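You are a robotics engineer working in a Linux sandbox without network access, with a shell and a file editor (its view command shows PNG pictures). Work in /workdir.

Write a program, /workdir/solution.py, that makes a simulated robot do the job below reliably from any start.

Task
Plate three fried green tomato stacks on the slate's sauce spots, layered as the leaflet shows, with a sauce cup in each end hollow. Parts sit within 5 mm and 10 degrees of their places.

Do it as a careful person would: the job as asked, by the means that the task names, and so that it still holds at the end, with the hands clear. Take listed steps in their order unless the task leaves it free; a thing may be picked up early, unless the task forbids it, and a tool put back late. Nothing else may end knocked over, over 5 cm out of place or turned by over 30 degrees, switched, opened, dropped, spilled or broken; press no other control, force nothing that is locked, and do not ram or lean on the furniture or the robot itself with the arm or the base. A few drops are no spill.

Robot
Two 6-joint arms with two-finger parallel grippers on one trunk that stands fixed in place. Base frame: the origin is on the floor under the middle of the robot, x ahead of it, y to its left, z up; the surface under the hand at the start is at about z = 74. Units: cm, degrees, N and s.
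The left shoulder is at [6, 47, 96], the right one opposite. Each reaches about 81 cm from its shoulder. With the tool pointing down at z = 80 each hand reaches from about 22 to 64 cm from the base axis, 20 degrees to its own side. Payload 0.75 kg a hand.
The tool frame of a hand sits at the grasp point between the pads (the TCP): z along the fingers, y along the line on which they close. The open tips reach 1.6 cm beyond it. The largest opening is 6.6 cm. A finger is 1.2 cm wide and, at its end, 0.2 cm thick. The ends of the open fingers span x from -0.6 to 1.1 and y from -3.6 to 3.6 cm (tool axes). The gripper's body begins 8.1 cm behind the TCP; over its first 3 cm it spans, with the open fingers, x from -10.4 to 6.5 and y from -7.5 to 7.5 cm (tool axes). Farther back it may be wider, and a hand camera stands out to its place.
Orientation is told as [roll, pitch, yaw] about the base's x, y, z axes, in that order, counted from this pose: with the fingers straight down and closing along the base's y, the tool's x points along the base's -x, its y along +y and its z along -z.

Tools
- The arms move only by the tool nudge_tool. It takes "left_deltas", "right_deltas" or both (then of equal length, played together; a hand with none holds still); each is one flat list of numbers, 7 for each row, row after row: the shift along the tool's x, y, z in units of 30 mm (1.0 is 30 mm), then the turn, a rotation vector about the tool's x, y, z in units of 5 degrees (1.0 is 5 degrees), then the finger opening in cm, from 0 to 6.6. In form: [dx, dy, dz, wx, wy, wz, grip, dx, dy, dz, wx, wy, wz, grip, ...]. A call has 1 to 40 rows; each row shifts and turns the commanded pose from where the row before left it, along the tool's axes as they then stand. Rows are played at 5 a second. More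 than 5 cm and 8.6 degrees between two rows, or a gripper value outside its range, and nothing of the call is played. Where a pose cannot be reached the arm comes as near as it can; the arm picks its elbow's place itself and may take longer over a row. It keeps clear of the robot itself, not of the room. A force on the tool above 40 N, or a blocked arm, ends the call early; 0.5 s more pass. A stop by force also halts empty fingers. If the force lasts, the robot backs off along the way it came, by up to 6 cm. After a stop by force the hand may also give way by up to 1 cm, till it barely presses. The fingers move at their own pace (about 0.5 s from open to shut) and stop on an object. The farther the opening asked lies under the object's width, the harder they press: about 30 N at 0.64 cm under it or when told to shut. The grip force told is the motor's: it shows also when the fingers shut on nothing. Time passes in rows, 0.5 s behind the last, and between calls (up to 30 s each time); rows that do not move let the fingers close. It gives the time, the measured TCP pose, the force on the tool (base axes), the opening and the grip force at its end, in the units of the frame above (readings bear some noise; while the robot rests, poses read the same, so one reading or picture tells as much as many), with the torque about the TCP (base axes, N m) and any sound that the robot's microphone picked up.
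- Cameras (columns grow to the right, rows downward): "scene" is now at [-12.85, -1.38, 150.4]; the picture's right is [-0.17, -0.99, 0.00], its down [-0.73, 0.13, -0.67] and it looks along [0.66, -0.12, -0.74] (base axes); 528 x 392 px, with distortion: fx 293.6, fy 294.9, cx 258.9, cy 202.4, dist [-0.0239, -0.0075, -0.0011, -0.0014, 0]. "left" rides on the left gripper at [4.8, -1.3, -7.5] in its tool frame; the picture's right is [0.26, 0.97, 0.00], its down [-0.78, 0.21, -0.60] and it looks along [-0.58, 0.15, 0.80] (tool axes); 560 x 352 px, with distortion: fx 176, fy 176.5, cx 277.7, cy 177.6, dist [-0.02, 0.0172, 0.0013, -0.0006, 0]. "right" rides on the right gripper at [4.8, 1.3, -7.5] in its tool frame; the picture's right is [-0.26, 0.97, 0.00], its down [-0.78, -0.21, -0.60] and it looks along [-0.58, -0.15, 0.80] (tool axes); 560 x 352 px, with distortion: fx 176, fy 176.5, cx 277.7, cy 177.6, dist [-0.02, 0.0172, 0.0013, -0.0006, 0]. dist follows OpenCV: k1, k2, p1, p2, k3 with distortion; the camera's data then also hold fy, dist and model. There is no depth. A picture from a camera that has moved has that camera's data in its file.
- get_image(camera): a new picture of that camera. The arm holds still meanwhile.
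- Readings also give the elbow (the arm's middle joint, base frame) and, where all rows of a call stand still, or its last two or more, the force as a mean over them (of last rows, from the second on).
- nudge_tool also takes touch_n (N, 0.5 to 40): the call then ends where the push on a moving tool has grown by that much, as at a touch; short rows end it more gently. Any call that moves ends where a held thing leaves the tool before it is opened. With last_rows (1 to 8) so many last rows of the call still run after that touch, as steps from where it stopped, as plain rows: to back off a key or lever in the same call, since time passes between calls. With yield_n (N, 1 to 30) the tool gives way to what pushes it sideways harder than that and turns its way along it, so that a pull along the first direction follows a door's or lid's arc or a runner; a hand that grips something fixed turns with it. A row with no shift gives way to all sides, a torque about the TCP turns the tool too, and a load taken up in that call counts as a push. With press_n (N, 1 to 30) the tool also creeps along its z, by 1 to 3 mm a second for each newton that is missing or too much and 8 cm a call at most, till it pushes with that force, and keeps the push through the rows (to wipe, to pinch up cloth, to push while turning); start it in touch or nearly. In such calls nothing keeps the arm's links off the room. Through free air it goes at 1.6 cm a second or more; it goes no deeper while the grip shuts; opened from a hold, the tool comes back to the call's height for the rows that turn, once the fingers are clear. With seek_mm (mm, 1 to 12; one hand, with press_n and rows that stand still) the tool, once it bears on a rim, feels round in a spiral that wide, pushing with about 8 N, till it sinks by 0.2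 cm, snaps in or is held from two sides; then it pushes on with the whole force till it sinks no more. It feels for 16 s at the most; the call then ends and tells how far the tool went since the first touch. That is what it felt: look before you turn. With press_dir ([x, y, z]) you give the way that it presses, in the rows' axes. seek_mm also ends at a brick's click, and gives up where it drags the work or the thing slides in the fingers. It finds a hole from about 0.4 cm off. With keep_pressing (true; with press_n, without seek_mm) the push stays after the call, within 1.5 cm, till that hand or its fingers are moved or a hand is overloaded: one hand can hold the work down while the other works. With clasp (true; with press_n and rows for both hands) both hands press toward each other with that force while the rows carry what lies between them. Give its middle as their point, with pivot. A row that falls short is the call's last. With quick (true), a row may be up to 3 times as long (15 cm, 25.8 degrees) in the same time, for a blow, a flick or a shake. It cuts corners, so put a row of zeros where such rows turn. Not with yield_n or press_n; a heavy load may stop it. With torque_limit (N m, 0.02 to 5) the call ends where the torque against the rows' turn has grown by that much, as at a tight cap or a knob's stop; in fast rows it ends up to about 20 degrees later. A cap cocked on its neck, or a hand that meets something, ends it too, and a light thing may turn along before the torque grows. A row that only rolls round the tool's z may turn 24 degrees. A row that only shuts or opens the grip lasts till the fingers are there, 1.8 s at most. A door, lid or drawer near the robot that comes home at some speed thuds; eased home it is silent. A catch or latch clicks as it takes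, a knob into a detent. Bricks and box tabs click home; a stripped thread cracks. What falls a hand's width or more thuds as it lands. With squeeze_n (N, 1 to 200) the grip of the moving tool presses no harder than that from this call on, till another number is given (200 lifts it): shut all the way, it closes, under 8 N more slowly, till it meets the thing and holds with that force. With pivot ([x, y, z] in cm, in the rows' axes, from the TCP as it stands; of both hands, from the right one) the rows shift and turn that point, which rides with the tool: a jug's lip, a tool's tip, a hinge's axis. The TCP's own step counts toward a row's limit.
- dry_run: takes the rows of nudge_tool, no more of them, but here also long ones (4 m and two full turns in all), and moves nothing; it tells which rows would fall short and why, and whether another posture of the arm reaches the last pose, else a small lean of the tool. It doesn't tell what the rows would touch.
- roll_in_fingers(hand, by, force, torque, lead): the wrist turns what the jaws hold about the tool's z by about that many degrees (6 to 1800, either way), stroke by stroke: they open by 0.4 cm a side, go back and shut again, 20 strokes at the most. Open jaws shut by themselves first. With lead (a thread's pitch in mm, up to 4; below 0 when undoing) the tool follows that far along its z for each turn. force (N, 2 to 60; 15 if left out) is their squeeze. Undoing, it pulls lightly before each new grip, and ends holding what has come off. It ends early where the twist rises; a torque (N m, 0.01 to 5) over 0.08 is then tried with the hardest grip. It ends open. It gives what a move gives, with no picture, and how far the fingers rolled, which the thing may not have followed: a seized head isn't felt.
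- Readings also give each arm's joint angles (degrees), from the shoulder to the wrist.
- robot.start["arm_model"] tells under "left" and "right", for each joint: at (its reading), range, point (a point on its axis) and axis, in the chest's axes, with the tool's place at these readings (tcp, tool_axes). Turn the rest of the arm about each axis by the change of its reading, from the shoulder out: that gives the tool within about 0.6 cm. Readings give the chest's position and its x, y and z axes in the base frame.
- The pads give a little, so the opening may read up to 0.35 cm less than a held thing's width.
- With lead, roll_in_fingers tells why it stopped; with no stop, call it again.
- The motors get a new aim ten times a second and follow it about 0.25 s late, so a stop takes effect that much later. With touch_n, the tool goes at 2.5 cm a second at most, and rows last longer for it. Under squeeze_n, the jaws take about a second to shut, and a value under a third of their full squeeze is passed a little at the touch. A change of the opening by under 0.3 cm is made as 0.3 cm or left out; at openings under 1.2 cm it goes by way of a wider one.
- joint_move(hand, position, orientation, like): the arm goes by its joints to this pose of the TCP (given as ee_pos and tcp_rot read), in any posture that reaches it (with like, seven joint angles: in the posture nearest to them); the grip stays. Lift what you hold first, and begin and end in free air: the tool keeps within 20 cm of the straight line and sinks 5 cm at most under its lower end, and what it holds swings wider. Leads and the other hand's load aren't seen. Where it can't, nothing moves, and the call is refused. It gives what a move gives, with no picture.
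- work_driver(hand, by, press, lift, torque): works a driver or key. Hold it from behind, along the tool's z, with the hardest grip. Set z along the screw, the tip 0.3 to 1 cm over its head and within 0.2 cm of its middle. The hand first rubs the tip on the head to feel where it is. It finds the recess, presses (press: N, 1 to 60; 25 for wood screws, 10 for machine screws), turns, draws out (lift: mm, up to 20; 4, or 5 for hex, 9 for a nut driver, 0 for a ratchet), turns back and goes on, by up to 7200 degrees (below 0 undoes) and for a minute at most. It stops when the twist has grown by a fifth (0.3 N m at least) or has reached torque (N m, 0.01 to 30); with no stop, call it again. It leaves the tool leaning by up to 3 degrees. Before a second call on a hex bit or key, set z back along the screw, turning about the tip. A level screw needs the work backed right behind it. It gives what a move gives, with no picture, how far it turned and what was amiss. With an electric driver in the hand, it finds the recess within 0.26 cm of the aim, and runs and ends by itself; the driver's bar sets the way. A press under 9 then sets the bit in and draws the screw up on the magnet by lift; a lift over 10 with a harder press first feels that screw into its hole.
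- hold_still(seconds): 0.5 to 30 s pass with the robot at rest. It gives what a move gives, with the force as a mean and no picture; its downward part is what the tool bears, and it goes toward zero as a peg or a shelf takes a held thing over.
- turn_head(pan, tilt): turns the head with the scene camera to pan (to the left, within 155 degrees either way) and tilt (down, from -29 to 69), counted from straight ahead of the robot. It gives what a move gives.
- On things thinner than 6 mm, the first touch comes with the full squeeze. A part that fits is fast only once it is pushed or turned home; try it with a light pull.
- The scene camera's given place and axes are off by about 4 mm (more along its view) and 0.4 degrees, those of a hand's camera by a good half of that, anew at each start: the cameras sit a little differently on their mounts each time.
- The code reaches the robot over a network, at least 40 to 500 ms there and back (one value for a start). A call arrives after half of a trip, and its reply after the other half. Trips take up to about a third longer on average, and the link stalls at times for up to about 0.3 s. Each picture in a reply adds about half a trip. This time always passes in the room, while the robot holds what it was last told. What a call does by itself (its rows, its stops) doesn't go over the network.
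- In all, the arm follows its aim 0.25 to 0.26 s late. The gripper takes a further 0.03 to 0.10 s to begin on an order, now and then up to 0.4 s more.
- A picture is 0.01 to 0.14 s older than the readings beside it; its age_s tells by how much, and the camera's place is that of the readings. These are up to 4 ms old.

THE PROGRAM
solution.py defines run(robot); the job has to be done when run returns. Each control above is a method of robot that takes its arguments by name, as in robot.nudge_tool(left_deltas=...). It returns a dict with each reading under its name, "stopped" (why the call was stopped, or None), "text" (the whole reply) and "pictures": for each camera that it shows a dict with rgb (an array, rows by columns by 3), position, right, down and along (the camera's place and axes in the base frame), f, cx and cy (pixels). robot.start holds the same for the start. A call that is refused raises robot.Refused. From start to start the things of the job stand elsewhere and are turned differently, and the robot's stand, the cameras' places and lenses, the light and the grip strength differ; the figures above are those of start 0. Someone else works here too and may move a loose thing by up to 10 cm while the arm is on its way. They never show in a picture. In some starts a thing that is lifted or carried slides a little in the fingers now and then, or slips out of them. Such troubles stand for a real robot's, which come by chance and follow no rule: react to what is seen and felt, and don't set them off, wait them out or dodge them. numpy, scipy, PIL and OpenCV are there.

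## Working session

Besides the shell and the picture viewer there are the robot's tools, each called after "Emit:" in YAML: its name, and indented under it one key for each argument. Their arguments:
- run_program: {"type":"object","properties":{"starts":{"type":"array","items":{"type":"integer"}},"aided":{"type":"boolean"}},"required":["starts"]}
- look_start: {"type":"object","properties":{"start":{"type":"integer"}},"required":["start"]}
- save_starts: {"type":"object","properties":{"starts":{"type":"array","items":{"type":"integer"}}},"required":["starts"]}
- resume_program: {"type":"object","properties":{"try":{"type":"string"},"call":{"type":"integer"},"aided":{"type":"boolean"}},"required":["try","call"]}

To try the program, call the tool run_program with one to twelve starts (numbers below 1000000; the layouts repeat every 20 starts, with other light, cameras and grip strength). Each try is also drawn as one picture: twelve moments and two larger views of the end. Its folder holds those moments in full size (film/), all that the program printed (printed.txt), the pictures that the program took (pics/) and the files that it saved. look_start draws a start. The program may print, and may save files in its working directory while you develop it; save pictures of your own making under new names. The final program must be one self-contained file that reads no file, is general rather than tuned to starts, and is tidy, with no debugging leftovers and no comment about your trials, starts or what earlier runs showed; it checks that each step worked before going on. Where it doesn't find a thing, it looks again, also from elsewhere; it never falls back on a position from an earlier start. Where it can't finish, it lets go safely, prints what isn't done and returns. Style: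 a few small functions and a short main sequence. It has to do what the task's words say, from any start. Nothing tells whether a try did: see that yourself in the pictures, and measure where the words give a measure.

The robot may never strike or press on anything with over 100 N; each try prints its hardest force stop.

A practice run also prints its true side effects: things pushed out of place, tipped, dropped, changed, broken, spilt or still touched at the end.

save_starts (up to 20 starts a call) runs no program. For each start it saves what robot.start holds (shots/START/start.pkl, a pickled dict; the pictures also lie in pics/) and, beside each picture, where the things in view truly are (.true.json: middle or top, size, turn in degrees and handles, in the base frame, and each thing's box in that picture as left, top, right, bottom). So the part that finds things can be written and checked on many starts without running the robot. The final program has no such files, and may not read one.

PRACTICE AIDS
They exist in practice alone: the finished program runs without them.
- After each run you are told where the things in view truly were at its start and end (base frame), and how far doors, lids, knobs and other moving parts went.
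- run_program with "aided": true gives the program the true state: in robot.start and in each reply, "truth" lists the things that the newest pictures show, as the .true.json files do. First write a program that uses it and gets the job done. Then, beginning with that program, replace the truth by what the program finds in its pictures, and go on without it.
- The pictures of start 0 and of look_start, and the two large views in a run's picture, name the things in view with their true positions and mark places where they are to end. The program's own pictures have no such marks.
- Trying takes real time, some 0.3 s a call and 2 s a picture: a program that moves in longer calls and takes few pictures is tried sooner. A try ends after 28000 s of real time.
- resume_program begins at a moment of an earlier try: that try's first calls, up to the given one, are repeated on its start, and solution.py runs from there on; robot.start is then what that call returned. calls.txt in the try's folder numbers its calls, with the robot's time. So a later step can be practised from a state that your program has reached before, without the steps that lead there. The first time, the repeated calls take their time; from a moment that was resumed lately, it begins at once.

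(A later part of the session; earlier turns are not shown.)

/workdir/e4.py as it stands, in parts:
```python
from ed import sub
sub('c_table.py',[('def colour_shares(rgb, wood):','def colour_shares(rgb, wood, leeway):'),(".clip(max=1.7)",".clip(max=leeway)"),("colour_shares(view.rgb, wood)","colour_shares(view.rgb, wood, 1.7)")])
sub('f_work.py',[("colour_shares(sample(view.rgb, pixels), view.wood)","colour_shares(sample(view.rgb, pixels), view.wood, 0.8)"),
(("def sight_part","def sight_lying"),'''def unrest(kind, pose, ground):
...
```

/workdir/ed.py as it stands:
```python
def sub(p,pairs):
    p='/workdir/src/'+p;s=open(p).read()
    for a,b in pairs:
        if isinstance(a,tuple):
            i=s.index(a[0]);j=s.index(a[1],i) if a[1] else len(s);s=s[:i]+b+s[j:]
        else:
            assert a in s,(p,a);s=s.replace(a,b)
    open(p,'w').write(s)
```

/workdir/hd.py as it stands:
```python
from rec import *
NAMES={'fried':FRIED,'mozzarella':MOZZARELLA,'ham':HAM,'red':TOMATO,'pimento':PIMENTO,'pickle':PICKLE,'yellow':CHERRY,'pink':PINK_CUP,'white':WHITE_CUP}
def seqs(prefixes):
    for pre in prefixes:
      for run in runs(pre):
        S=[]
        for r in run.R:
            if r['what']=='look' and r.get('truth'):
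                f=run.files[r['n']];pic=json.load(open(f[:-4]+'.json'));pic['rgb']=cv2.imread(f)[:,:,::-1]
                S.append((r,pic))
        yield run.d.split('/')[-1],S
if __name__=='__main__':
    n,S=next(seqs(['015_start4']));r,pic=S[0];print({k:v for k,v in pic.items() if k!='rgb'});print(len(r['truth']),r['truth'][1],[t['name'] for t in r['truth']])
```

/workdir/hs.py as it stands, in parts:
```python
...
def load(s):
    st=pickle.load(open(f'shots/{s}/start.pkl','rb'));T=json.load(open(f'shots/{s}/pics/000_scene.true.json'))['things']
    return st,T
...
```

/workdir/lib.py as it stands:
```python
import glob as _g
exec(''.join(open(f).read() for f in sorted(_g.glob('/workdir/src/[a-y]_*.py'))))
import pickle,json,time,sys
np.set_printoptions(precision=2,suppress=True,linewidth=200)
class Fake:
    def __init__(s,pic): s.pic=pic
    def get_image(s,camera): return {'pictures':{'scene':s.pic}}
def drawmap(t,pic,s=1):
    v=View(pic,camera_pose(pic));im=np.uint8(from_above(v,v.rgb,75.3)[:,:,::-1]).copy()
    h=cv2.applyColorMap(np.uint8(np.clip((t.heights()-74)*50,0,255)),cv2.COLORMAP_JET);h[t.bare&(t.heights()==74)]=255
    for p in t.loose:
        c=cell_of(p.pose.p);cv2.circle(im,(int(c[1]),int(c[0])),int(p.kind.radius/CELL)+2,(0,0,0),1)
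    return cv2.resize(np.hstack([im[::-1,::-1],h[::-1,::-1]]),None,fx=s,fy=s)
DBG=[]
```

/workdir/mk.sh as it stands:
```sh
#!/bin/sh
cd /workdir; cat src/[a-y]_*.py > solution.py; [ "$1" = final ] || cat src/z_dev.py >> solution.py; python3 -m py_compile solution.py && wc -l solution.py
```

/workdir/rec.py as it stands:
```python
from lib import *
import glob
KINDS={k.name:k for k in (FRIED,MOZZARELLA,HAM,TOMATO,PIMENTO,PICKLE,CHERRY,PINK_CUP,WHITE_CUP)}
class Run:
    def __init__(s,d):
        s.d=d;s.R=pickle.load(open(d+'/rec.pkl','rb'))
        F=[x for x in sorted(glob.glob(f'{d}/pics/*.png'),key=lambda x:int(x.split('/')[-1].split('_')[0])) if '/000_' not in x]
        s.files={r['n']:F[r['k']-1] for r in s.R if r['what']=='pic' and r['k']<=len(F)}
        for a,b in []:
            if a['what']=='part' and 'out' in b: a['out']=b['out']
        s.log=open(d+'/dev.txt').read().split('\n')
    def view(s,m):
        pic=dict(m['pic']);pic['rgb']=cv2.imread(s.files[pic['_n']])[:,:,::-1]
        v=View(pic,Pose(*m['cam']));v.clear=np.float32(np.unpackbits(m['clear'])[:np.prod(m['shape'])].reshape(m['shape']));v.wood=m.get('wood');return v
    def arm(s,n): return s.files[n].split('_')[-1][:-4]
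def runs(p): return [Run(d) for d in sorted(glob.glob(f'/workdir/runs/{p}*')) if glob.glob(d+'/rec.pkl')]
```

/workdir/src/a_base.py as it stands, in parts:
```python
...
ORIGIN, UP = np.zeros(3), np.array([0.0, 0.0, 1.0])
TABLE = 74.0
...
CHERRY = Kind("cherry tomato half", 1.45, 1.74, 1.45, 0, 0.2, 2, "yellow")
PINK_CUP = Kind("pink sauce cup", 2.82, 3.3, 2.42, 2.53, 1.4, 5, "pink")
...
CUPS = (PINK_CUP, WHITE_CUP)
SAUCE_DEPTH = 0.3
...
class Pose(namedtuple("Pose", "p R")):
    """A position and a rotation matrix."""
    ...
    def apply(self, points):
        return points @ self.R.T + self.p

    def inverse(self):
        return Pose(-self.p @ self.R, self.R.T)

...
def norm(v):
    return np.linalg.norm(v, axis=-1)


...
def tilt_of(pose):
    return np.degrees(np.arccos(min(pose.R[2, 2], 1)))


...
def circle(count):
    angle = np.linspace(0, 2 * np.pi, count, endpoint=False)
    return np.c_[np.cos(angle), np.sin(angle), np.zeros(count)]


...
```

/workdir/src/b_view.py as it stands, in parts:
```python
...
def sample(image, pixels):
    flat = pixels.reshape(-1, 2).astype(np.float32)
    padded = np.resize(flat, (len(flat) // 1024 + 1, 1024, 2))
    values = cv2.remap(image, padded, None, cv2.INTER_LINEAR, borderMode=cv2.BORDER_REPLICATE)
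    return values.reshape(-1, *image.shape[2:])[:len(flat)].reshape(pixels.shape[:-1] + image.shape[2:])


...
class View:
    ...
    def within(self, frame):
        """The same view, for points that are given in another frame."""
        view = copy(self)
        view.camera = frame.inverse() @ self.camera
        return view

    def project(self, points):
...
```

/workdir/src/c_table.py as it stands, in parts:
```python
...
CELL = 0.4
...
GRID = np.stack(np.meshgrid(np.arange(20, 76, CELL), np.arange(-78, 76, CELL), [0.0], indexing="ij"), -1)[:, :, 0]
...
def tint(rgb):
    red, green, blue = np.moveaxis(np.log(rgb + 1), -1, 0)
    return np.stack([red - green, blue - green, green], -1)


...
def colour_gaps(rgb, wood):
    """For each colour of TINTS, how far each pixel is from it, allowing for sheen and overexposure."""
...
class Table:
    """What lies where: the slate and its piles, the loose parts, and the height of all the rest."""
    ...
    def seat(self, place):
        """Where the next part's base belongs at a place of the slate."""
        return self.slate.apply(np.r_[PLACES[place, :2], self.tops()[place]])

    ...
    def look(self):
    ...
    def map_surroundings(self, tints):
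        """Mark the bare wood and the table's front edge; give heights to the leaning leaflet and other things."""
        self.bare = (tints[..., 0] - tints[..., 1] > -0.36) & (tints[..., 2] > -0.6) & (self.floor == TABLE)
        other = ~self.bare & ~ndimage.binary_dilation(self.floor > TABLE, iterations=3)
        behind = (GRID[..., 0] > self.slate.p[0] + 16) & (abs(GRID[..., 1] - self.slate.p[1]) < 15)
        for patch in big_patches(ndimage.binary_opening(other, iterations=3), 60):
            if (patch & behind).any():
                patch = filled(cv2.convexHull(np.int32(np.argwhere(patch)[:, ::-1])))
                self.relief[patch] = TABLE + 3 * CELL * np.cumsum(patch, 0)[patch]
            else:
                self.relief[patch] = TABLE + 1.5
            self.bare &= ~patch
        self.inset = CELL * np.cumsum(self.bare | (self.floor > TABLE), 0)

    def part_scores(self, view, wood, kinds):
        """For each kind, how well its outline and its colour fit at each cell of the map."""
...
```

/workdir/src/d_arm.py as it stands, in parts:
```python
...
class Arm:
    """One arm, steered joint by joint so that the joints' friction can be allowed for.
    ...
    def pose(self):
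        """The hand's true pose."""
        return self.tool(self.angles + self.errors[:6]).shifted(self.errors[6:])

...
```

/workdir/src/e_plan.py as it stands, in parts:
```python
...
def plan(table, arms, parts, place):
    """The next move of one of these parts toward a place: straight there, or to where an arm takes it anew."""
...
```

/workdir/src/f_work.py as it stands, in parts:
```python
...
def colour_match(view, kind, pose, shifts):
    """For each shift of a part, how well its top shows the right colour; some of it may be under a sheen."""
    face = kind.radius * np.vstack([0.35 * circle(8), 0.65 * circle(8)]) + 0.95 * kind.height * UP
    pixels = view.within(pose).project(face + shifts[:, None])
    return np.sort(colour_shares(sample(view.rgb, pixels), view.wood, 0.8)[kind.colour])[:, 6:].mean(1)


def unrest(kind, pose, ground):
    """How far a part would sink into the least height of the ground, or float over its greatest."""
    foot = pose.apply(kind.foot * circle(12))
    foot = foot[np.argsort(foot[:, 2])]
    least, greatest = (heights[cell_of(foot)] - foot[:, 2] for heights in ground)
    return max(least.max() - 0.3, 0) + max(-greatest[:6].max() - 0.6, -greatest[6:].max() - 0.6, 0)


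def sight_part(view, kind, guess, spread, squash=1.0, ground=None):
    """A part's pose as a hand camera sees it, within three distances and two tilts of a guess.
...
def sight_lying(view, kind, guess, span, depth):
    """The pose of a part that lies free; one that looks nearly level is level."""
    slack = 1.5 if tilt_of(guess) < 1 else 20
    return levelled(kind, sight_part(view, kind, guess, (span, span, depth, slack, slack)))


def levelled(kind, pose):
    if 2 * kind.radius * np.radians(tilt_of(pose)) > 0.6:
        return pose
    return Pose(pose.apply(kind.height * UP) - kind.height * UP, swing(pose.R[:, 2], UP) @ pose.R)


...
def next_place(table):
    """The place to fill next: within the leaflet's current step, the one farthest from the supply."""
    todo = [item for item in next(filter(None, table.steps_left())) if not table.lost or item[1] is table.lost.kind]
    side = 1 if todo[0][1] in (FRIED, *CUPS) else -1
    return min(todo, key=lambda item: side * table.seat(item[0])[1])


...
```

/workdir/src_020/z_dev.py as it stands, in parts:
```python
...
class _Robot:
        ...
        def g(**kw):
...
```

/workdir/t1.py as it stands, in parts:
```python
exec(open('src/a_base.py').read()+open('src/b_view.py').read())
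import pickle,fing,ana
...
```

View /workdir/v/z.png

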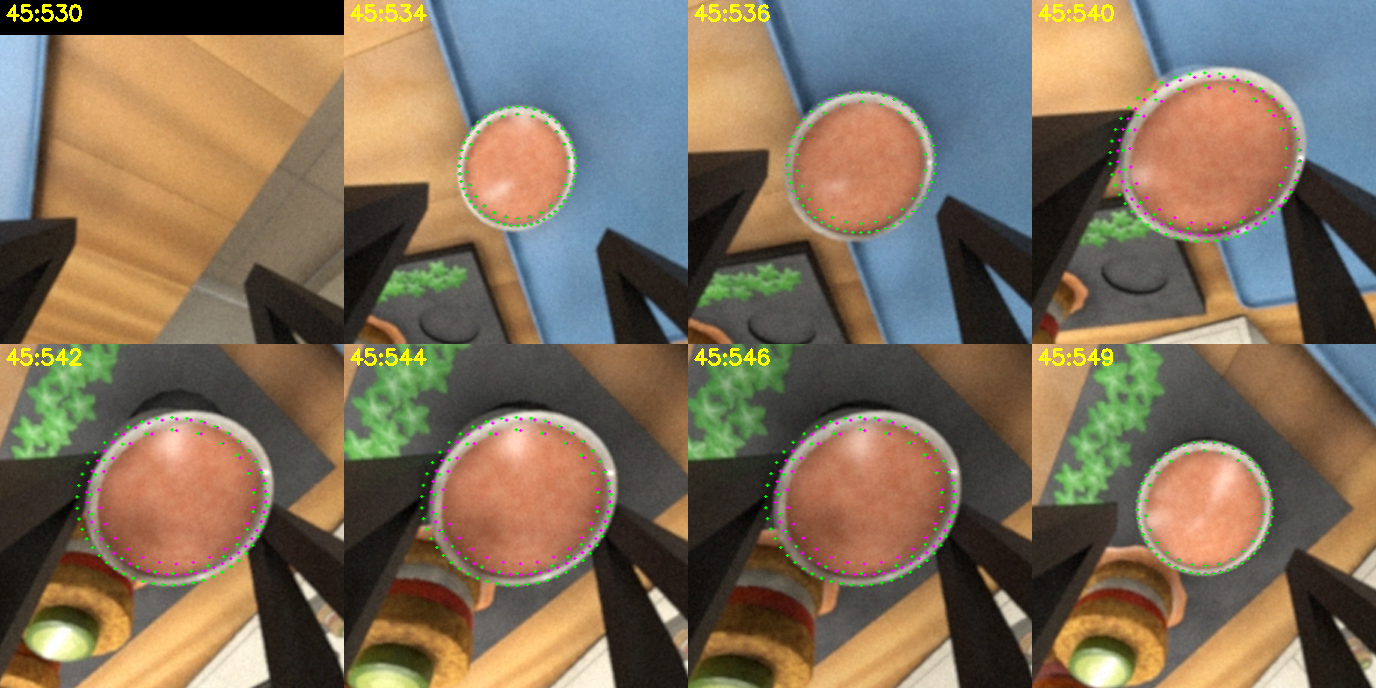

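```bash
cd /workdir && cat > r4.py <<'E'
from rec import *
from multiprocessing import Pool
from collections import defaultdict
def one(a):
    run,r=a;v=run.view(r['view']);k=KINDS[r['kind']];n=r['view']['pic']['_n'];t0=time.time()
    try:p=sight_part(v,k,Pose(*r['pose']),(*r['spread'][:3],20,20))
    except Setback:p=None
    try:q=levelled(k,sight_part(v,k,Pose(*r['pose']),r['spread']))
    except Setback:q=None
    return run.d[-2:],n,k.name[:6],p and round(tilt_of(p),1),p and q and (levelled(k,p).p-q.p),q is not None,time.time()-t0,p and tilt_of(levelled(k,p))>1
J=[(run,r) for pre in sys.argv[1:] for run in runs(pre) for r in run.R if r['what']=='part' and not r['k'] and r['spread'][0]==2.5 and r['spread'][3]<2]
R=Pool(2).map(one,J,10);D=defaultdict(list)
for x in R:
    if x[3] is not None:D[x[2]].append(x[3])
    if x[7] or (x[3] is not None)!=x[5] or x[4] is not None and norm(x[4])>.25:print(*x)
for k,v in D.items():print(k,len(v),np.percentile(v,[50,90,100]))
print(np.mean([x[6] for x in R]))
E
timeout 570 python3 r4.py 020
```

```text
41 309 fried  7.7 [ 0.1  -0.02 -0.14] True 1.7269725799560547 True
45 63 fried  8.7 [ 0.04  0.01 -0.11] True 1.7473042011260986 True
45 222 red to 7.7 [-0.01 -0.14 -0.13] True 1.623138666152954 True
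45 329 fried  11.1 [ 0.08  0.   -0.16] True 2.1240339279174805 True
45 534 pink s 13.3 [-0.01 -0.69  0.61] True 1.9737322330474854 True
48 437 cherry None None True 0.3898007869720459 None
49 306 fried  6.4 [ 0.07  0.04 -0.11] True 1.7960257530212402 True
59 37 fried  9.1 [ 0.04 -0.   -0.1 ] True 2.55705189704895 True
59 191 red to 5.5 [-0.03  0.01 -0.25] True 1.5359299182891846 False
59 283 fried  9.2 [ 0.03  0.01 -0.09] True 1.0526149272918701 True
89 292 fried  7.8 [ 0.1  -0.01 -0.14] True 1.9818611145019531 True
90 375 cherry 39.4 [ 0.07  0.08 -0.21] True 0.43940091133117676 True
90 391 cherry 39.0 [ 0.    0.08 -0.14] True 0.40196847915649414 True
90 406 cherry 19.5 [-0.45 -0.51  0.55] True 0.43322324752807617 True
90 421 cherry 26.9 [ 0.11  0.25 -0.3 ] True 0.45758652687072754 True
90 436 cherry 38.3 [ 0.07  0.12 -0.2 ] True 0.47531676292419434 True
90 451 cherry 38.4 [ 0.01  0.07 -0.15] True 0.46999287605285645 True
90 485 cherry 14.6 [-0.16 -0.14  0.15] True 0.4861319065093994 True
90 501 cherry 42.0 [-0.28  0.    0.18] True 0.464749813079834 True
90 513 cherry 25.7 [-0.12 -0.01  0.01] True 0.937777042388916 True
90 530 cherry 40.3 [-0.1   0.04 -0.02] True 0.8875851631164551 True
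fried  62 [ 1.4   6.37 11.1 ]
mozzar 30 [0.7  1.32 1.6 ]
ham 11 [0.6 0.7 1. ]
red to 29 [1.7  4.66 7.7 ]
piment 11 [0.8 6.  6.6]
pickle 30 [2.35 4.9  6.9 ]
cherry 24 [ 9.4  39.28 42.  ]
white  15 [0.5  0.96 1.2 ]
pink s 11 [ 0.9  2.2 13.3]
1.6507279109536557
```

```bash
cd /workdir && cat > r5.py <<'E'
from rec import *
import rec
run=runs(sys.argv[1])[0];n=int(sys.argv[2])
import lib
_fit=lib.fit
def fit(*a):
    p,s=_fit(*a);print(a[2].inverse().apply(p.p),round(tilt_of(p),1),round(s,3));return p,s
lib.fit=fit
for r in [r for r in run.R if r['what']=='part' and r['view']['pic']['_n']==n]:
    v=run.view(r['view']);k=KINDS[r['kind']]
    kw={'ground':tuple(r['k']['ground'])} if r['k'] and np.ndim(r['k']['ground'])==3 else {}
    p=lib.sight_part(v,k,Pose(*r['pose']),r['spread'],*r['a'],**kw);print('->',Pose(*r['pose']).inverse().apply(p.p))
E
python3 r5.py 020_start53 474; python3 nv.py "[('020_start53',474),('020_start53',470),('020_start53',486)]" 3 3 75
```

```text
[-0.03  0.    0.03] 0.3 0.888
[-0.42  0.04  0.44] 1.0 0.668
[ 0.02  0.01 -0.37] 0.3 0.671
[ 0.12  0.02 -0.13] 0.7 0.915
[-0.03  0.    0.03] 0.3 0.888
-> [ 0.12  0.02 -0.13]
```

View /workdir/v/z.png

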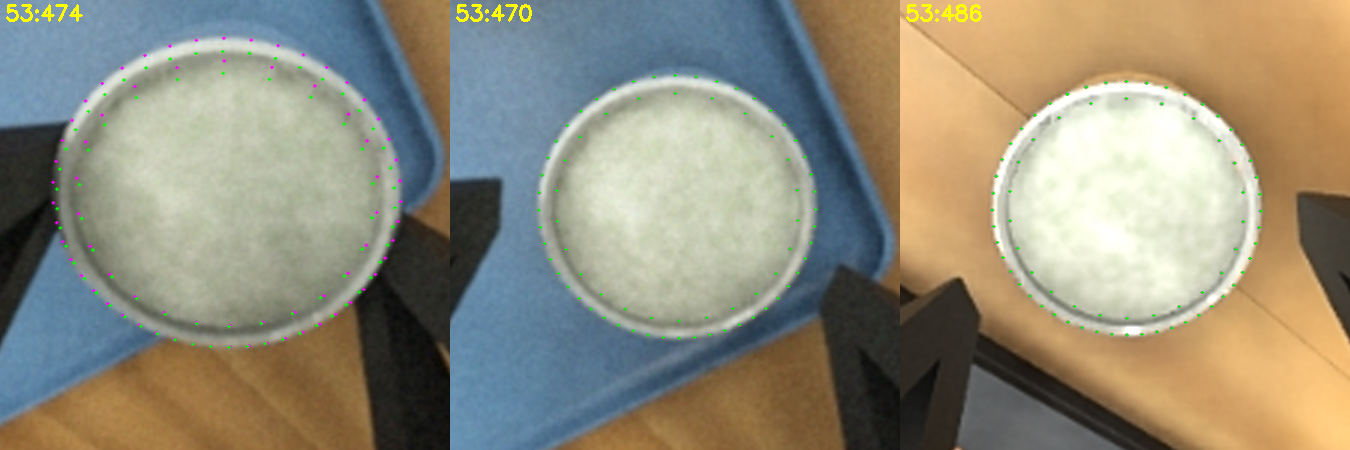

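```bash
cd /workdir && cat > r6.py <<'E'
from rec import *
import lib
from multiprocessing import Pool
def mk(var):
  def part_shape(kind, squash=1.0):
    out = circle(48); tangents = np.cross(UP, out); even=np.arange(48)%2==0
    def outline(eye):
        rim = out * kind.radius + UP * kind.height
        sight = eye - rim
        facing = (sight * out).sum(1) / sight[:, 2]
        core = out * kind.core + UP * kind.height; far=facing<0
        L=[(rim,np.ones(48,bool))]
        if var==0: L+=[(core,even&~far),(core-.3*UP,even&far)]
        if var==1: L+=[(core,even),(core-.3*UP,even&far)]
        if var==2: L+=[(core,even&~far)]
        if var==3: L+=[(core,even)]
        if var==4: L+=[(core,even&~far),(core-.3*UP*(kind is PINK_CUP),even&far)]
        P=np.vstack([p[m] for p,m in L]);return P,np.vstack([tangents[m] for p,m in L]),np.ones(len(P))
    return outline
  return part_shape
_fit=lib.fit;F=[]
def fit(*a):
    p,s=_fit(*a);F.append((p,s));return p,s
lib.fit=fit
def one(a):
    run,r=a;v=run.view(r['view']);k=KINDS[r['kind']];n=r['view']['pic']['_n'];res=[];g=Pose(*r['pose'])
    for var in range(5):
        lib.part_shape=mk(var);F.clear()
        try:p=lib.sight_part(v,k,g,r['spread'],*r['a'])
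        except Setback:res.append((np.full(3,np.nan),0,0));continue
        sc=lambda q,s:s-0.08*norm(g.inverse().apply(q.p)/r['spread'][:3])
        s=[sc(q,s) for q,s in F if q is p][0];o=max([sc(q,s) for q,s in F if norm(q.p-p.p)>.12]+[0])
        res.append((p.p,s,s-o))
    return run.d[-10:],n,k.name[:5],res
J=[(run,r) for pre in sys.argv[1:] for run in runs(pre) for r in run.R if r['what']=='part' and not r['k'] and 'cup' in r['kind'] and 'out' in r and len(r['spread'])==5]
R=Pool(2).map(one,J,10)
P=np.array([[x[0] for x in r[3]] for r in R]);S=np.array([[x[1] for x in r[3]] for r in R]);M=np.array([[x[2] for x in r[3]] for r in R])
dev=norm(P-np.nanmedian(P,1)[:,None]);W=np.array([r[2]=='white' for r in R])
print(len(R))
for w in (W,~W):
    print('outliers',(dev[w]>.1).sum(0),'fail',np.isnan(dev[w]).sum(0),'score p3',np.percentile(S[w],3,0),'margin p3',np.percentile(M[w],3,0),'p10',np.percentile(M[w],10,0))
for r,d in zip(R,dev):
    if (d>.1).any():print(r[:3],d)
E
timeout 570 python3 r6.py 020 016
```

```text
216
outliers [2 0 3 1 1] fail [0 0 0 0 0] score p3 [0.8  0.79 0.81 0.8  0.8 ] margin p3 [0.02 0.02 0.05 0.03 0.03] p10 [0.08 0.06 0.06 0.05 0.05]
outliers [1 1 5 3 1] fail [0 0 0 0 0] score p3 [0.6  0.6  0.67 0.61 0.6 ] margin p3 [0.02 0.05 0.03 0.02 0.02] p10 [0.12 0.11 0.06 0.04 0.12]
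('20_start41', 462, 'white') [0.22 0.   0.21 0.02 0.02]
('20_start45', 540, 'pink ') [0.52 0.51 0.19 0.19 0.52]
('20_start45', 542, 'pink ') [0.   0.01 0.57 0.02 0.  ]
('20_start45', 544, 'pink ') [0.01 0.01 0.55 0.53 0.01]
('20_start45', 546, 'pink ') [0.01 0.01 0.53 0.53 0.01]
('20_start45', 549, 'pink ') [0.   0.02 0.21 0.03 0.  ]
('20_start53', 474, 'white') [0.03 0.02 0.19 0.   0.  ]
('20_start87', 457, 'white') [0.02 0.03 0.15 0.03 0.03]
('16_start18', 518, 'white') [0.23 0.   0.01 0.01 0.01]
('016_start4', 604, 'white') [0.   0.04 0.   0.15 0.15]
```

```bash
cd /workdir && python3 - <<'E'
from ed import sub
sub('b_view.py',[(('        core = out * kind.core + UP','    return outline\n\n\ndef part_corners'),'''        inner, core = (np.arange(len(out)) % 2 == 0) & (kind.core > 0), out * kind.core + UP * kind.height
        rings = [(rim, slice(None)), (foot, low), (core, inner),
                 (core - SAUCE_DEPTH * UP, inner & (facing < 0) & (kind in CUPS))]
        points = np.vstack([ring[seen] for ring, seen in rings])
        return points * stretch, np.vstack([tangents[seen] for _, seen in rings]), np.ones(len(points))
''')])
sub('f_work.py',[("slack = 1.5 if tilt_of(guess) < 1 else 20","slack = 20 if kind in CUPS or tilt_of(guess) > 1 else 1.5")])
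E
cat > r7.py <<'E'
from rec import *
import lib
run=runs(sys.argv[1])[0];n=int(sys.argv[2])
r=[r for r in run.R if r['what']=='part' and r['view']['pic']['_n']==n][0];v=run.view(r['view']);k=KINDS[r['kind']]
g=r['k']['ground']
if np.ndim(g)==2:
    lk=[q for q in run.R if q['what']=='look' and q['n']<=n][-1];h=np.where(g>170,g-99,g);h=ndimage.maximum_filter(h,5)
    for nm,b in lk['loose']: h=np.maximum(h,(norm((GRID-b)[...,:2])<KINDS[nm].radius)*(b[2]+KINDS[nm].height))
    g=(g,ndimage.maximum_filter(h,5))
g=tuple(g);_fit=lib.fit
def fit(*a):
    p,s=_fit(*a);print(p.p,round(tilt_of(p),1),round(s,3),'unrest',round(unrest(k,p,g),2),'col',colour_match(v,k,p,ORIGIN[None]));return p,s
lib.fit=fit
print(r['pose'][0],r['spread'],r.get('out',[0])[0])
if 'out' in r:
    o=Pose(*r['out']);print('col',colour_match(v,k,o,ORIGIN[None]),'unrest',unrest(k,o,g))
    face = k.radius * np.vstack([0.35 * circle(8), 0.65 * circle(8)]) + 0.95 * k.height * UP
    rgb=sample(v.rgb,v.within(o).project(face));print(v.wood,np.median(rgb,0),tint(np.median(rgb,0))-tint(v.wood),np.sort(colour_gaps(rgb,v.wood)[k.colour]))
print(lib.sight_part(v,k,Pose(*r['pose']),r['spread'],ground=g).p)
E
python3 r7.py 020_start49 351; python3 ov.py 020_start49 "[351]" 1 1.6
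```

```text
[29.99  0.18 74.65] (8, 8, np.float64(1.1499999999999986), 45, 45) [23.51  5.09 73.74]
col [1.] unrest 1.4975320161216075
[154.92 113.14  68.16] [172.83 181.07  86.28] [-0.36 -0.23  0.47] [0.13 0.15 0.16 0.16 0.17 0.18 0.18 0.23 0.23 0.24 0.26 0.26 0.35 0.4  0.42 0.61]
[23.51  5.09 73.74] 1.9 1.0 unrest 1.51 col [1.]
[23.51  5.09 73.73] 1.8 1.0 unrest 1.51 col [1.]
[23.51  5.09 73.74] 1.9 1.0 unrest 1.5 col [1.]
[23.51  5.09 73.74] 1.9 1.0 unrest 1.5 col [1.]
[23.51  5.09 73.74] 1.9 1.0 unrest 1.5 col [1.]
[23.51  5.09 73.74] 1.9 1.0 unrest 1.5 col [1.]
[23.51  5.09 73.74] 1.9 1.0 unrest 1.5 col [1.]
[23.51  5.09 73.74] 1.9 1.0 unrest 1.5 col [1.]
[23.51  5.09 73.74] 1.8 1.0 unrest 1.51 col [1.]
[23.51  5.09 73.74] 1.9 1.0 unrest 1.5 col [1.]
[23.51  5.09 73.74] 2.0 1.0 unrest 1.5 col [1.]
[23.51  5.1  73.73] 1.7 0.989 unrest 1.51 col [1.]Traceback (most recent call last):
  File "/workdir/r7.py", line 19, in <module>
    print(lib.sight_part(v,k,Pose(*r['pose']),r['spread'],ground=g).p)
          ~~~~~~~~~~~~~~^^^^^^^^^^^^^^^^^^^^^^^^^^^^^^^^^^^^^^^^^^^
  File "<string>", line 931, in sight_part
lib.Setback: the pickle is not where it was expected
```

View /workdir/v/z.png

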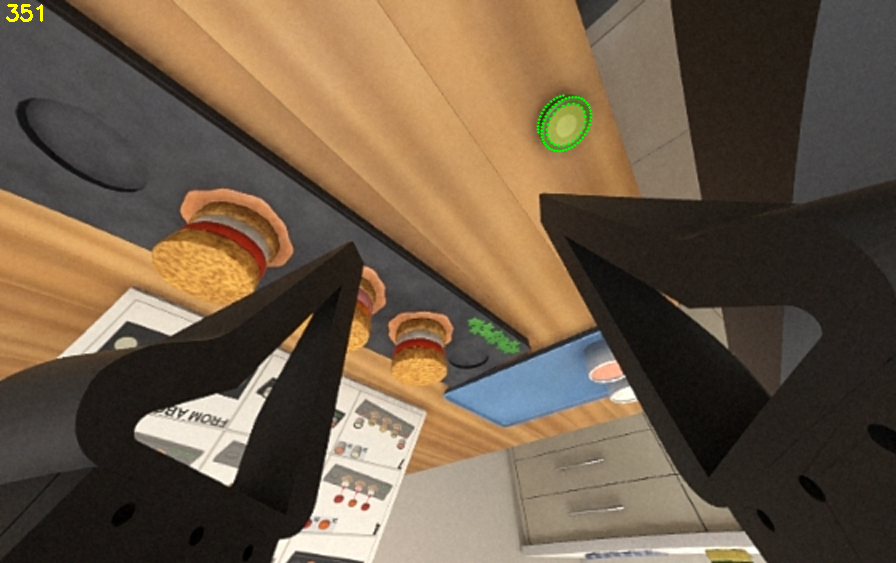

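```bash
cd /workdir && python3 - <<'E'
from ed import sub
sub('c_table.py',[("        self.inset = CELL * np.cumsum(self.bare | (self.floor > TABLE), 0)\n","        self.inset = CELL * np.cumsum(self.bare | (self.floor > TABLE), 0)\n        self.relief[self.inset == 0] = TABLE\n")])
E
cat > p3.py <<'E'
from hd import *
def state(name,n):
    run=runs(name)[0];L=[r for r in run.R if r['what']=='look' and r['n']<=n];t=None
    for r in (L[0],L[-1]):
        f=run.files[r['n']];pic=json.load(open(f[:-4]+'.json'));pic['rgb']=cv2.imread(f)[:,:,::-1]
        t=t or Table(Fake(pic));t.robot.pic=pic;t.piles=[[KINDS[k] for k in p] for p in r['piles']];t.look()
    class R: start=pickle.load(open(f'shots/{name.split("start")[1]}/start.pkl','rb'))
    return t,[Arm(R,'left'),Arm(R,'right')],pic
def show(m): print(m.part.kind.name,m.arm.name,m.part.pose.p,'->',m.place,m.seat.p,'lean',round(np.degrees(np.arcsin(-m.hold.R[0,2]))),'yaws',*[round(np.degrees(np.arctan2(R[1,0],R[0,0]))) for R in (m.grip.R,m.seat.R)],'cost',round(m.cost,1))
if __name__=='__main__':
  ims=[]
  for name,n in eval(sys.argv[1]):
    t,arms,pic=state(name,n);place,kind=next_place(t);print(name,n,[(p.kind.name[:5],p.pose.p) for p in t.loose])
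    for part in [p for p in t.loose if p.kind.radius<2]:
        t0=time.time()
        try: show(plan(t,arms,[part],2 if part.kind is CHERRY else 1))
        except Setback as e: print(e)
        print('  ',round(time.time()-t0,1),'s')
    ims.append(drawmap(t,pic,1.6))
  cv2.imwrite('v/z.png',np.vstack(ims))
E
grep -E "LOOK|MOVE|HUNT" runs/020_start90/dev.txt | sed -n '26,40p' | cut -c1-150;  grep -E "LOOK|MOVE|HUNT" runs/020_start49/dev.txt | sed -n '24,34p' | cut -c1-150
```

```text
[273 492] MOVE fried tomato left [47.26 35.66 74.37] -> 2 [48.95  6.01 79.1 ] lean 8 yaws -40 -45 cost 1.2
[295 529] LOOK 6 of 6 slate [48.95  6.01 74.  ]
[295 529] MOVE fried tomato left [60.21 35.76 74.37] -> 1 [49.48 15.5  79.12] lean 0 yaws 0 -55 cost 0.9
[318 567] LOOK 5 of 5 slate [48.95  6.01 74.  ]
[318 567] MOVE pickle right [ 49.49 -47.02  74.  ] -> None [36.4  0.  74. ] lean 0 yaws 0 85 cost 3.1
[334 602] LOOK 5 of 5 slate [48.95  6.01 74.  ]
[334 602] MOVE pickle left [36.33  0.   74.  ] -> 1 [49.48 15.5  80.48] lean 0 yaws -85 -35 cost 0.1
[356 639] LOOK 4 of 4 slate [48.95  6.01 74.  ]
[356 639] MOVE cherry tomato half right [ 58.71 -44.38  74.  ] -> 2 [48.95  6.01 80.46] lean 30 yaws 45 50 cost 5.2
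[369 667] LOOK 3 of 4 slate [48.95  6.01 74.  ]
[373 680] HUNT cherry tomato half [53.38 -0.49 84.39] -> (array([57.04, -4.25, 73.27]), 0)
[373 680] MOVE cherry tomato half right [57.04 -4.25 73.27] -> 2 [48.95  6.01 80.46] lean 30 yaws 35 50 cost 50.9
[385 705] LOOK 4 of 4 slate [48.95  6.01 74.  ]
[389 717] HUNT cherry tomato half [57.15 -3.84 75.3 ] -> (array([56.73, -4.24, 73.77]), 0)
[389 717] MOVE cherry tomato half right [56.73 -4.24 73.77] -> 2 [48.95  6.01 80.46] lean 30 yaws 35 50 cost 49.5
[260 472] MOVE fried tomato left [50.65 34.67 74.37] -> 3 [46.39 -4.4  79.12] lean 25 yaws 35 -50 cost 3.8
[282 511] LOOK 7 of 7 slate [45.66  5.07 74.  ]
[282 511] MOVE fried tomato left [37.6  34.67 74.37] -> 2 [45.66  5.07 79.1 ] lean 8 yaws 40 -45 cost 1.2
[304 549] LOOK 6 of 6 slate [45.66  5.07 74.  ]
[304 549] MOVE fried tomato left [50.65 43.73 74.37] -> 1 [44.92 14.54 79.12] lean 8 yaws 25 -40 cost 1.5
[325 585] LOOK 5 of 5 slate [45.66  5.07 74.  ]
[325 585] MOVE pickle right [ 39.65 -47.02  74.  ] -> None [30.  0. 74.] lean 0 yaws -10 65 cost 3.0
[341 620] LOOK 5 of 5 slate [45.66  5.07 74.  ]
[341 620] MOVE pickle left [29.9  0.3 74. ] -> 1 [44.92 14.54 80.48] lean 0 yaws -65 -40 cost 0.0
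[349 638] LOOK 5 of 5 slate [45.66  5.07 74.  ]
[353 651] HUNT pickle [29.99  0.18 75.55] -> (array([23.49,  5.1 , 73.74]), 0)
```

```bash
cd /workdir && python3 p3.py "[('020_start49',349),('020_start90',385)]"
```

```text
020_start49 349 [('pickl', array([ 31.69, -29.09,  74.37])), ('cherr', array([ 33.87, -45.58,  74.  ])), ('pickl', array([23.77,  5.12, 74.  ])), ('pink ', array([30.65, 34.66, 74.37])), ('white', array([30.75, 43.75, 74.37]))]
pickle right [ 31.69 -29.09  74.37] -> None [30.4  0.  74. ] lean 0 yaws 15 70 cost 3.1
   1.9 s
cherry tomato half right [ 33.87 -45.58  74.  ] -> 2 [45.66  5.07 80.46] lean 25 yaws -85 55 cost 3.6
   0.2 s
pickle left [23.77  5.12 74.  ] -> 1 [44.92 14.54 80.48] lean -10 yaws -25 -40 cost 0.3
   0.2 s
020_start90 385 [('cherr', array([57.91, -4.19, 74.  ])), ('pickl', array([ 40.69, -29.09,  74.37])), ('pink ', array([40.12, 35.74, 74.37])), ('white', array([40.32, 44.92, 74.37]))]
cherry tomato half right [57.91 -4.19 74.  ] -> 2 [48.95  6.01 80.46] lean 30 yaws 35 50 cost 14.5
   2.2 s
pickle right [ 40.69 -29.09  74.37] -> None [36.4  0.  74. ] lean 0 yaws 10 85 cost 3.1
   1.8 s
```

View /workdir/v/z.png

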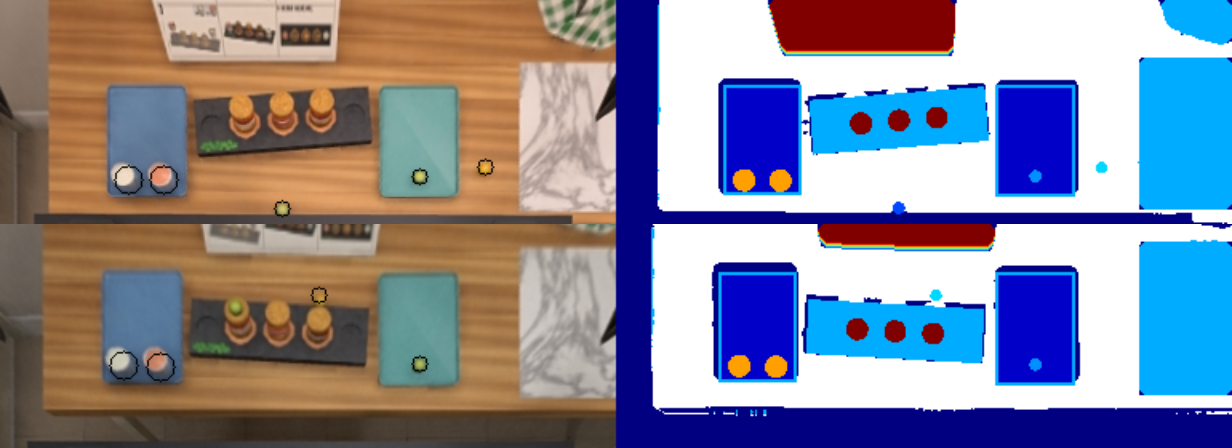

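```bash
cd /workdir && ./mk.sh
```

```text
1303 solution.py
```

Emit:
run_program:
  starts: [53,49,90,45]

```text
start 53: the program ran to its end; ended at 886 s after 492 calls; force stops 0; side effects: stacks pickle04 broken; picture: runs/032_start53/film.png
truly, at the start (base frame, cm): slate platter middle [46.1, 9.5, 74.8], turned -90.0 degrees; fried green tomato middle [54.5, 47.8, 75.1], turned -93.0 degrees; mozzarella round middle [54.0, -18.3, 74.9], turned -43.0 degrees; red tomato slice middle [45.0, -24.5, 74.9], turned 4.0 degrees; fried green tomato middle [54.1, 38.8, 75.1], turned 48.0 degrees; pickle chip middle [38.2, -41.6, 74.5], turned -123.0 degrees; fried green tomato middle [47.9, 48.1, 75.1], turned 142.0 degrees; ham round middle [45.0, -18.3, 74.9], turned -168.0 degrees; pimento cheese round middle [54.0, -24.5, 74.9], turned -121.0 degrees; fried green tomato middle [47.5, 39.1, 75.1], turned -77.0 degrees; yellow cherry tomato half middle [52.1, -41.3, 74.9], turned 72.0 degrees; fried green tomato middle [41.3, 48.4, 75.1], turned 17.0 degrees; mozzarella round middle [36.0, -30.7, 74.9], turned 67.0 degrees; red tomato slice middle [36.0, -18.3, 74.9], turned 114.0 degrees; fried green tomato middle [40.9, 39.4, 75.1], turned 158.0 degrees; pickle chip middle [36.0, -24.5, 74.9], turned -152.0 degrees
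truly, at the end (base frame, cm): slate platter middle [46.1, 9.5, 74.8], turned -90.0 degrees; fried green tomato middle [46.0, 18.9, 79.9], turned -112.0 degrees; red tomato slice middle [46.1, 18.9, 78.6], turned 20.0 degrees; fried green tomato middle [46.0, 9.4, 79.9], turned 23.0 degrees; pickle chip middle [46.0, 0.1, 81.1], turned -2.0 degrees; fried green tomato middle [46.2, 0.0, 79.9], turned 138.0 degrees; ham round middle [45.9, 9.6, 77.5], turned 163.0 degrees; pimento cheese round middle [46.0, 9.4, 78.6], turned -46.0 degrees; fried green tomato middle [46.0, 0.1, 76.3], turned -166.0 degrees; yellow cherry tomato half middle [46.1, 9.6, 81.4], turned 172.0 degrees; fried green tomato middle [46.1, 18.9, 76.3], turned 13.0 degrees; mozzarella round middle [46.0, 19.0, 77.5], turned 7.0 degrees; red tomato slice middle [46.0, 0.0, 78.6], turned 99.0 degrees; fried green tomato middle [46.1, 9.5, 76.3], turned 154.0 degrees; pickle chip middle [46.1, 19.0, 81.1], turned -87.0 degrees; pink sauce cup middle [46.0, 27.3, 76.8], turned -142.0 degrees
Done.

start 49: the program ran to its end; ended at 864 s after 457 calls; force stops 0; side effects: none; picture: runs/032_start49/film.png
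truly, at the start (base frame, cm): slate platter middle [45.0, 5.2, 74.8], turned -85.0 degrees; fried green tomato middle [50.0, 44.0, 75.1], turned -90.0 degrees; mozzarella round middle [49.1, -22.8, 74.9], turned -43.0 degrees; red tomato slice middle [40.2, -29.1, 74.9], turned 4.0 degrees; fried green tomato middle [50.0, 35.0, 75.1], turned 51.0 degrees; pickle chip middle [39.2, -47.2, 74.5], turned 141.0 degrees; fried green tomato middle [43.4, 44.0, 75.1], turned 145.0 degrees; ham round middle [40.1, -22.9, 74.9], turned -168.0 degrees; pimento cheese round middle [49.2, -29.0, 74.9], turned -121.0 degrees; fried green tomato middle [43.4, 35.0, 75.1], turned -74.0 degrees; yellow cherry tomato half middle [33.3, -45.7, 74.9], turned 61.0 degrees; fried green tomato middle [36.8, 44.0, 75.1], turned 20.0 degrees; mozzarella round middle [31.2, -35.4, 74.9], turned 67.0 degrees; red tomato slice middle [31.1, -23.0, 74.9], turned 114.0 degrees; fried green tomato middle [36.8, 35.0, 75.1], turned 161.0 degrees; pickle chip middle [31.2, -29.2, 74.9], turned -152.0 degrees
truly, at the end (base frame, cm): slate platter middle [45.0, 5.2, 74.8], turned -85.0 degrees; fried green tomato middle [44.2, 14.8, 79.9], turned -113.0 degrees; mozzarella round middle [45.6, -4.3, 77.5], turned -56.0 degrees; red tomato slice middle [44.3, 14.7, 78.6], turned 59.0 degrees; fried green tomato middle [45.7, -4.1, 79.9], turned -34.0 degrees; pickle chip middle [44.2, 14.7, 81.1], turned -117.0 degrees; fried green tomato middle [45.0, 5.3, 76.3], turned 60.0 degrees; ham round middle [44.8, 5.2, 77.5], turned 162.0 degrees; pimento cheese round middle [45.0, 5.3, 78.6], turned -39.0 degrees; fried green tomato middle [45.7, -4.2, 76.3], turned -165.0 degrees; yellow cherry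 tomato half middle [45.0, 5.2, 81.4], turned -160.0 degrees; fried green tomato middle [44.2, 14.7, 76.3], turned 21.0 degrees; mozzarella round middle [44.1, 14.8, 77.5], turned 21.0 degrees; red tomato slice middle [45.7, -4.3, 78.6], turned 97.0 degrees; fried green tomato middle [45.0, 5.0, 79.9], turned -177.0 degrees; pickle chip middle [45.7, -4.2, 81.1], turned -67.0 degrees
Done.

start 90: the program ran to its end; ended at 934 s after 497 calls; force stops 0; side effects: none; picture: runs/032_start90/film.png
truly, at the start (base frame, cm): slate platter middle [48.6, 5.5, 74.8], turned -93.0 degrees; fried green tomato middle [60.0, 44.0, 75.1], turned -90.0 degrees; mozzarella round middle [58.4, -23.0, 74.9], turned -42.0 degrees; red tomato slice middle [49.5, -29.3, 74.9], turned 5.0 degrees; fried green tomato middle [60.0, 35.0, 75.1], turned 51.0 degrees; pickle chip middle [49.4, -47.2, 74.5], turned -141.0 degrees; fried green tomato middle [53.4, 44.0, 75.1], turned 145.0 degrees; ham round middle [49.4, -23.1, 74.9], turned -167.0 degrees; pimento cheese round middle [58.5, -29.2, 74.9], turned -120.0 degrees; fried green tomato middle [53.4, 35.0, 75.1], turned -74.0 degrees; yellow cherry tomato half middle [58.1, -44.3, 74.9], turned 7.0 degrees; fried green tomato middle [46.8, 44.0, 75.1], turned 20.0 degrees; mozzarella round middle [40.6, -35.6, 74.9], turned 68.0 degrees; red tomato slice middle [40.4, -23.2, 74.9], turned 115.0 degrees; fried green tomato middle [46.8, 35.0, 75.1], turned 161.0 degrees; pickle chip middle [40.5, -29.4, 74.9], turned -151.0 degrees
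truly, at the end (base frame, cm): slate platter middle [48.6, 5.5, 74.8], turned -93.0 degrees; fried green tomato middle [48.1, -4.0, 76.3], turned -171.0 degrees; red tomato slice middle [49.3, 14.9, 78.6], turned -1.0 degrees; fried green tomato middle [48.1, -4.0, 79.9], turned 30.0 degrees; pickle chip middle [49.2, 14.9, 81.1], turned -2.0 degrees; fried green tomato middle [48.6, 5.5, 76.3], turned 60.0 degrees; ham round middle [48.6, 5.4, 77.5], turned 163.0 degrees; pimento cheese round middle [48.7, 5.5, 78.6], turned -51.0 degrees; fried green tomato middle [48.6, 5.5, 79.9], turned -78.0 degrees; yellow cherry tomato half middle [48.5, 5.4, 81.4], turned 12.0 degrees; fried green tomato middle [49.2, 15.0, 76.3], turned 4.0 degrees; mozzarella round middle [49.1, 14.9, 77.5], turned -43.0 degrees; fried green tomato middle [49.3, 14.9, 79.9], turned 152.0 degrees; pickle chip middle [48.1, -4.0, 81.1], turned -76.0 degrees; pink sauce cup middle [49.5, 23.2, 76.8], turned -136.0 degrees; white sauce cup middle [47.7, -12.4, 76.8], turned -153.0 degrees
Setback: the left arm was stopped: stopped in row 9 (left hand): the held thing left the tool; the commanded pose is now the measured one
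Done.

start 45: the program ran to its end; ended at 1152 s after 534 calls; force stops 0; side effects: none; picture: runs/032_start45/film.png
truly, at the start (base frame, cm): slate platter middle [50.2, -0.2, 74.8], turned -93.0 degrees; fried green tomato middle [55.0, 39.0, 75.1], turned -90.0 degrees; mozzarella round middle [54.0, -28.3, 74.9], turned -43.0 degrees; red tomato slice middle [45.0, -34.5, 74.9], turned 4.0 degrees; fried green tomato middle [55.0, 30.0, 75.1], turned 51.0 degrees; pickle chip middle [52.3, -53.3, 74.5], turned -94.0 degrees; fried green tomato middle [48.4, 39.0, 75.1], turned 145.0 degrees; ham round middle [45.0, -28.3, 74.9], turned -168.0 degrees; pimento cheese round middle [54.0, -34.5, 74.9], turned -121.0 degrees; fried green tomato middle [48.4, 30.0, 75.1], turned -74.0 degrees; yellow cherry tomato half middle [44.8, -49.9, 74.9], turned 115.0 degrees; fried green tomato middle [41.8, 39.0, 75.1], turned 20.0 degrees; mozzarella round middle [36.0, -40.7, 74.9], turned 67.0 degrees; red tomato slice middle [36.0, -28.3, 74.9], turned 114.0 degrees; fried green tomato middle [41.8, 30.0, 75.1], turned 161.0 degrees; pickle chip middle [36.0, -34.5, 74.9], turned -152.0 degrees
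truly, at the end (base frame, cm): slate platter middle [50.2, -0.2, 74.8], turned -93.0 degrees; fried green tomato middle [50.2, -0.2, 76.3], turned -151.0 degrees; red tomato slice middle [50.7, 9.3, 78.6], turned 63.0 degrees; fried green tomato middle [50.2, -0.3, 79.9], turned 27.0 degrees; pickle chip middle [50.8, 9.3, 81.1], turned -10.0 degrees; fried green tomato middle [50.7, 9.2, 76.3], turned 56.0 degrees; ham round middle [50.2, -0.3, 77.5], turned 151.0 degrees; pimento cheese round middle [50.1, -0.3, 78.6], turned -45.0 degrees; fried green tomato middle [49.8, -9.8, 79.9], turned -108.0 degrees; yellow cherry tomato half middle [50.2, -0.3, 81.4], turned -113.0 degrees; fried green tomato middle [49.8, -9.7, 76.3], turned -25.0 degrees; mozzarella round middle [50.6, 9.3, 77.5], turned 67.0 degrees; red tomato slice middle [49.7, -9.7, 78.6], turned -26.0 degrees; fried green tomato middle [50.8, 9.2, 79.9], turned 157.0 degrees; pickle chip middle [49.8, -9.8, 81.1], turned -67.0 degrees; pink sauce cup middle [51.1, 17.5, 76.8], turned -130.0 degrees
Setback: the fried tomato is not where it was expected
Done.
```

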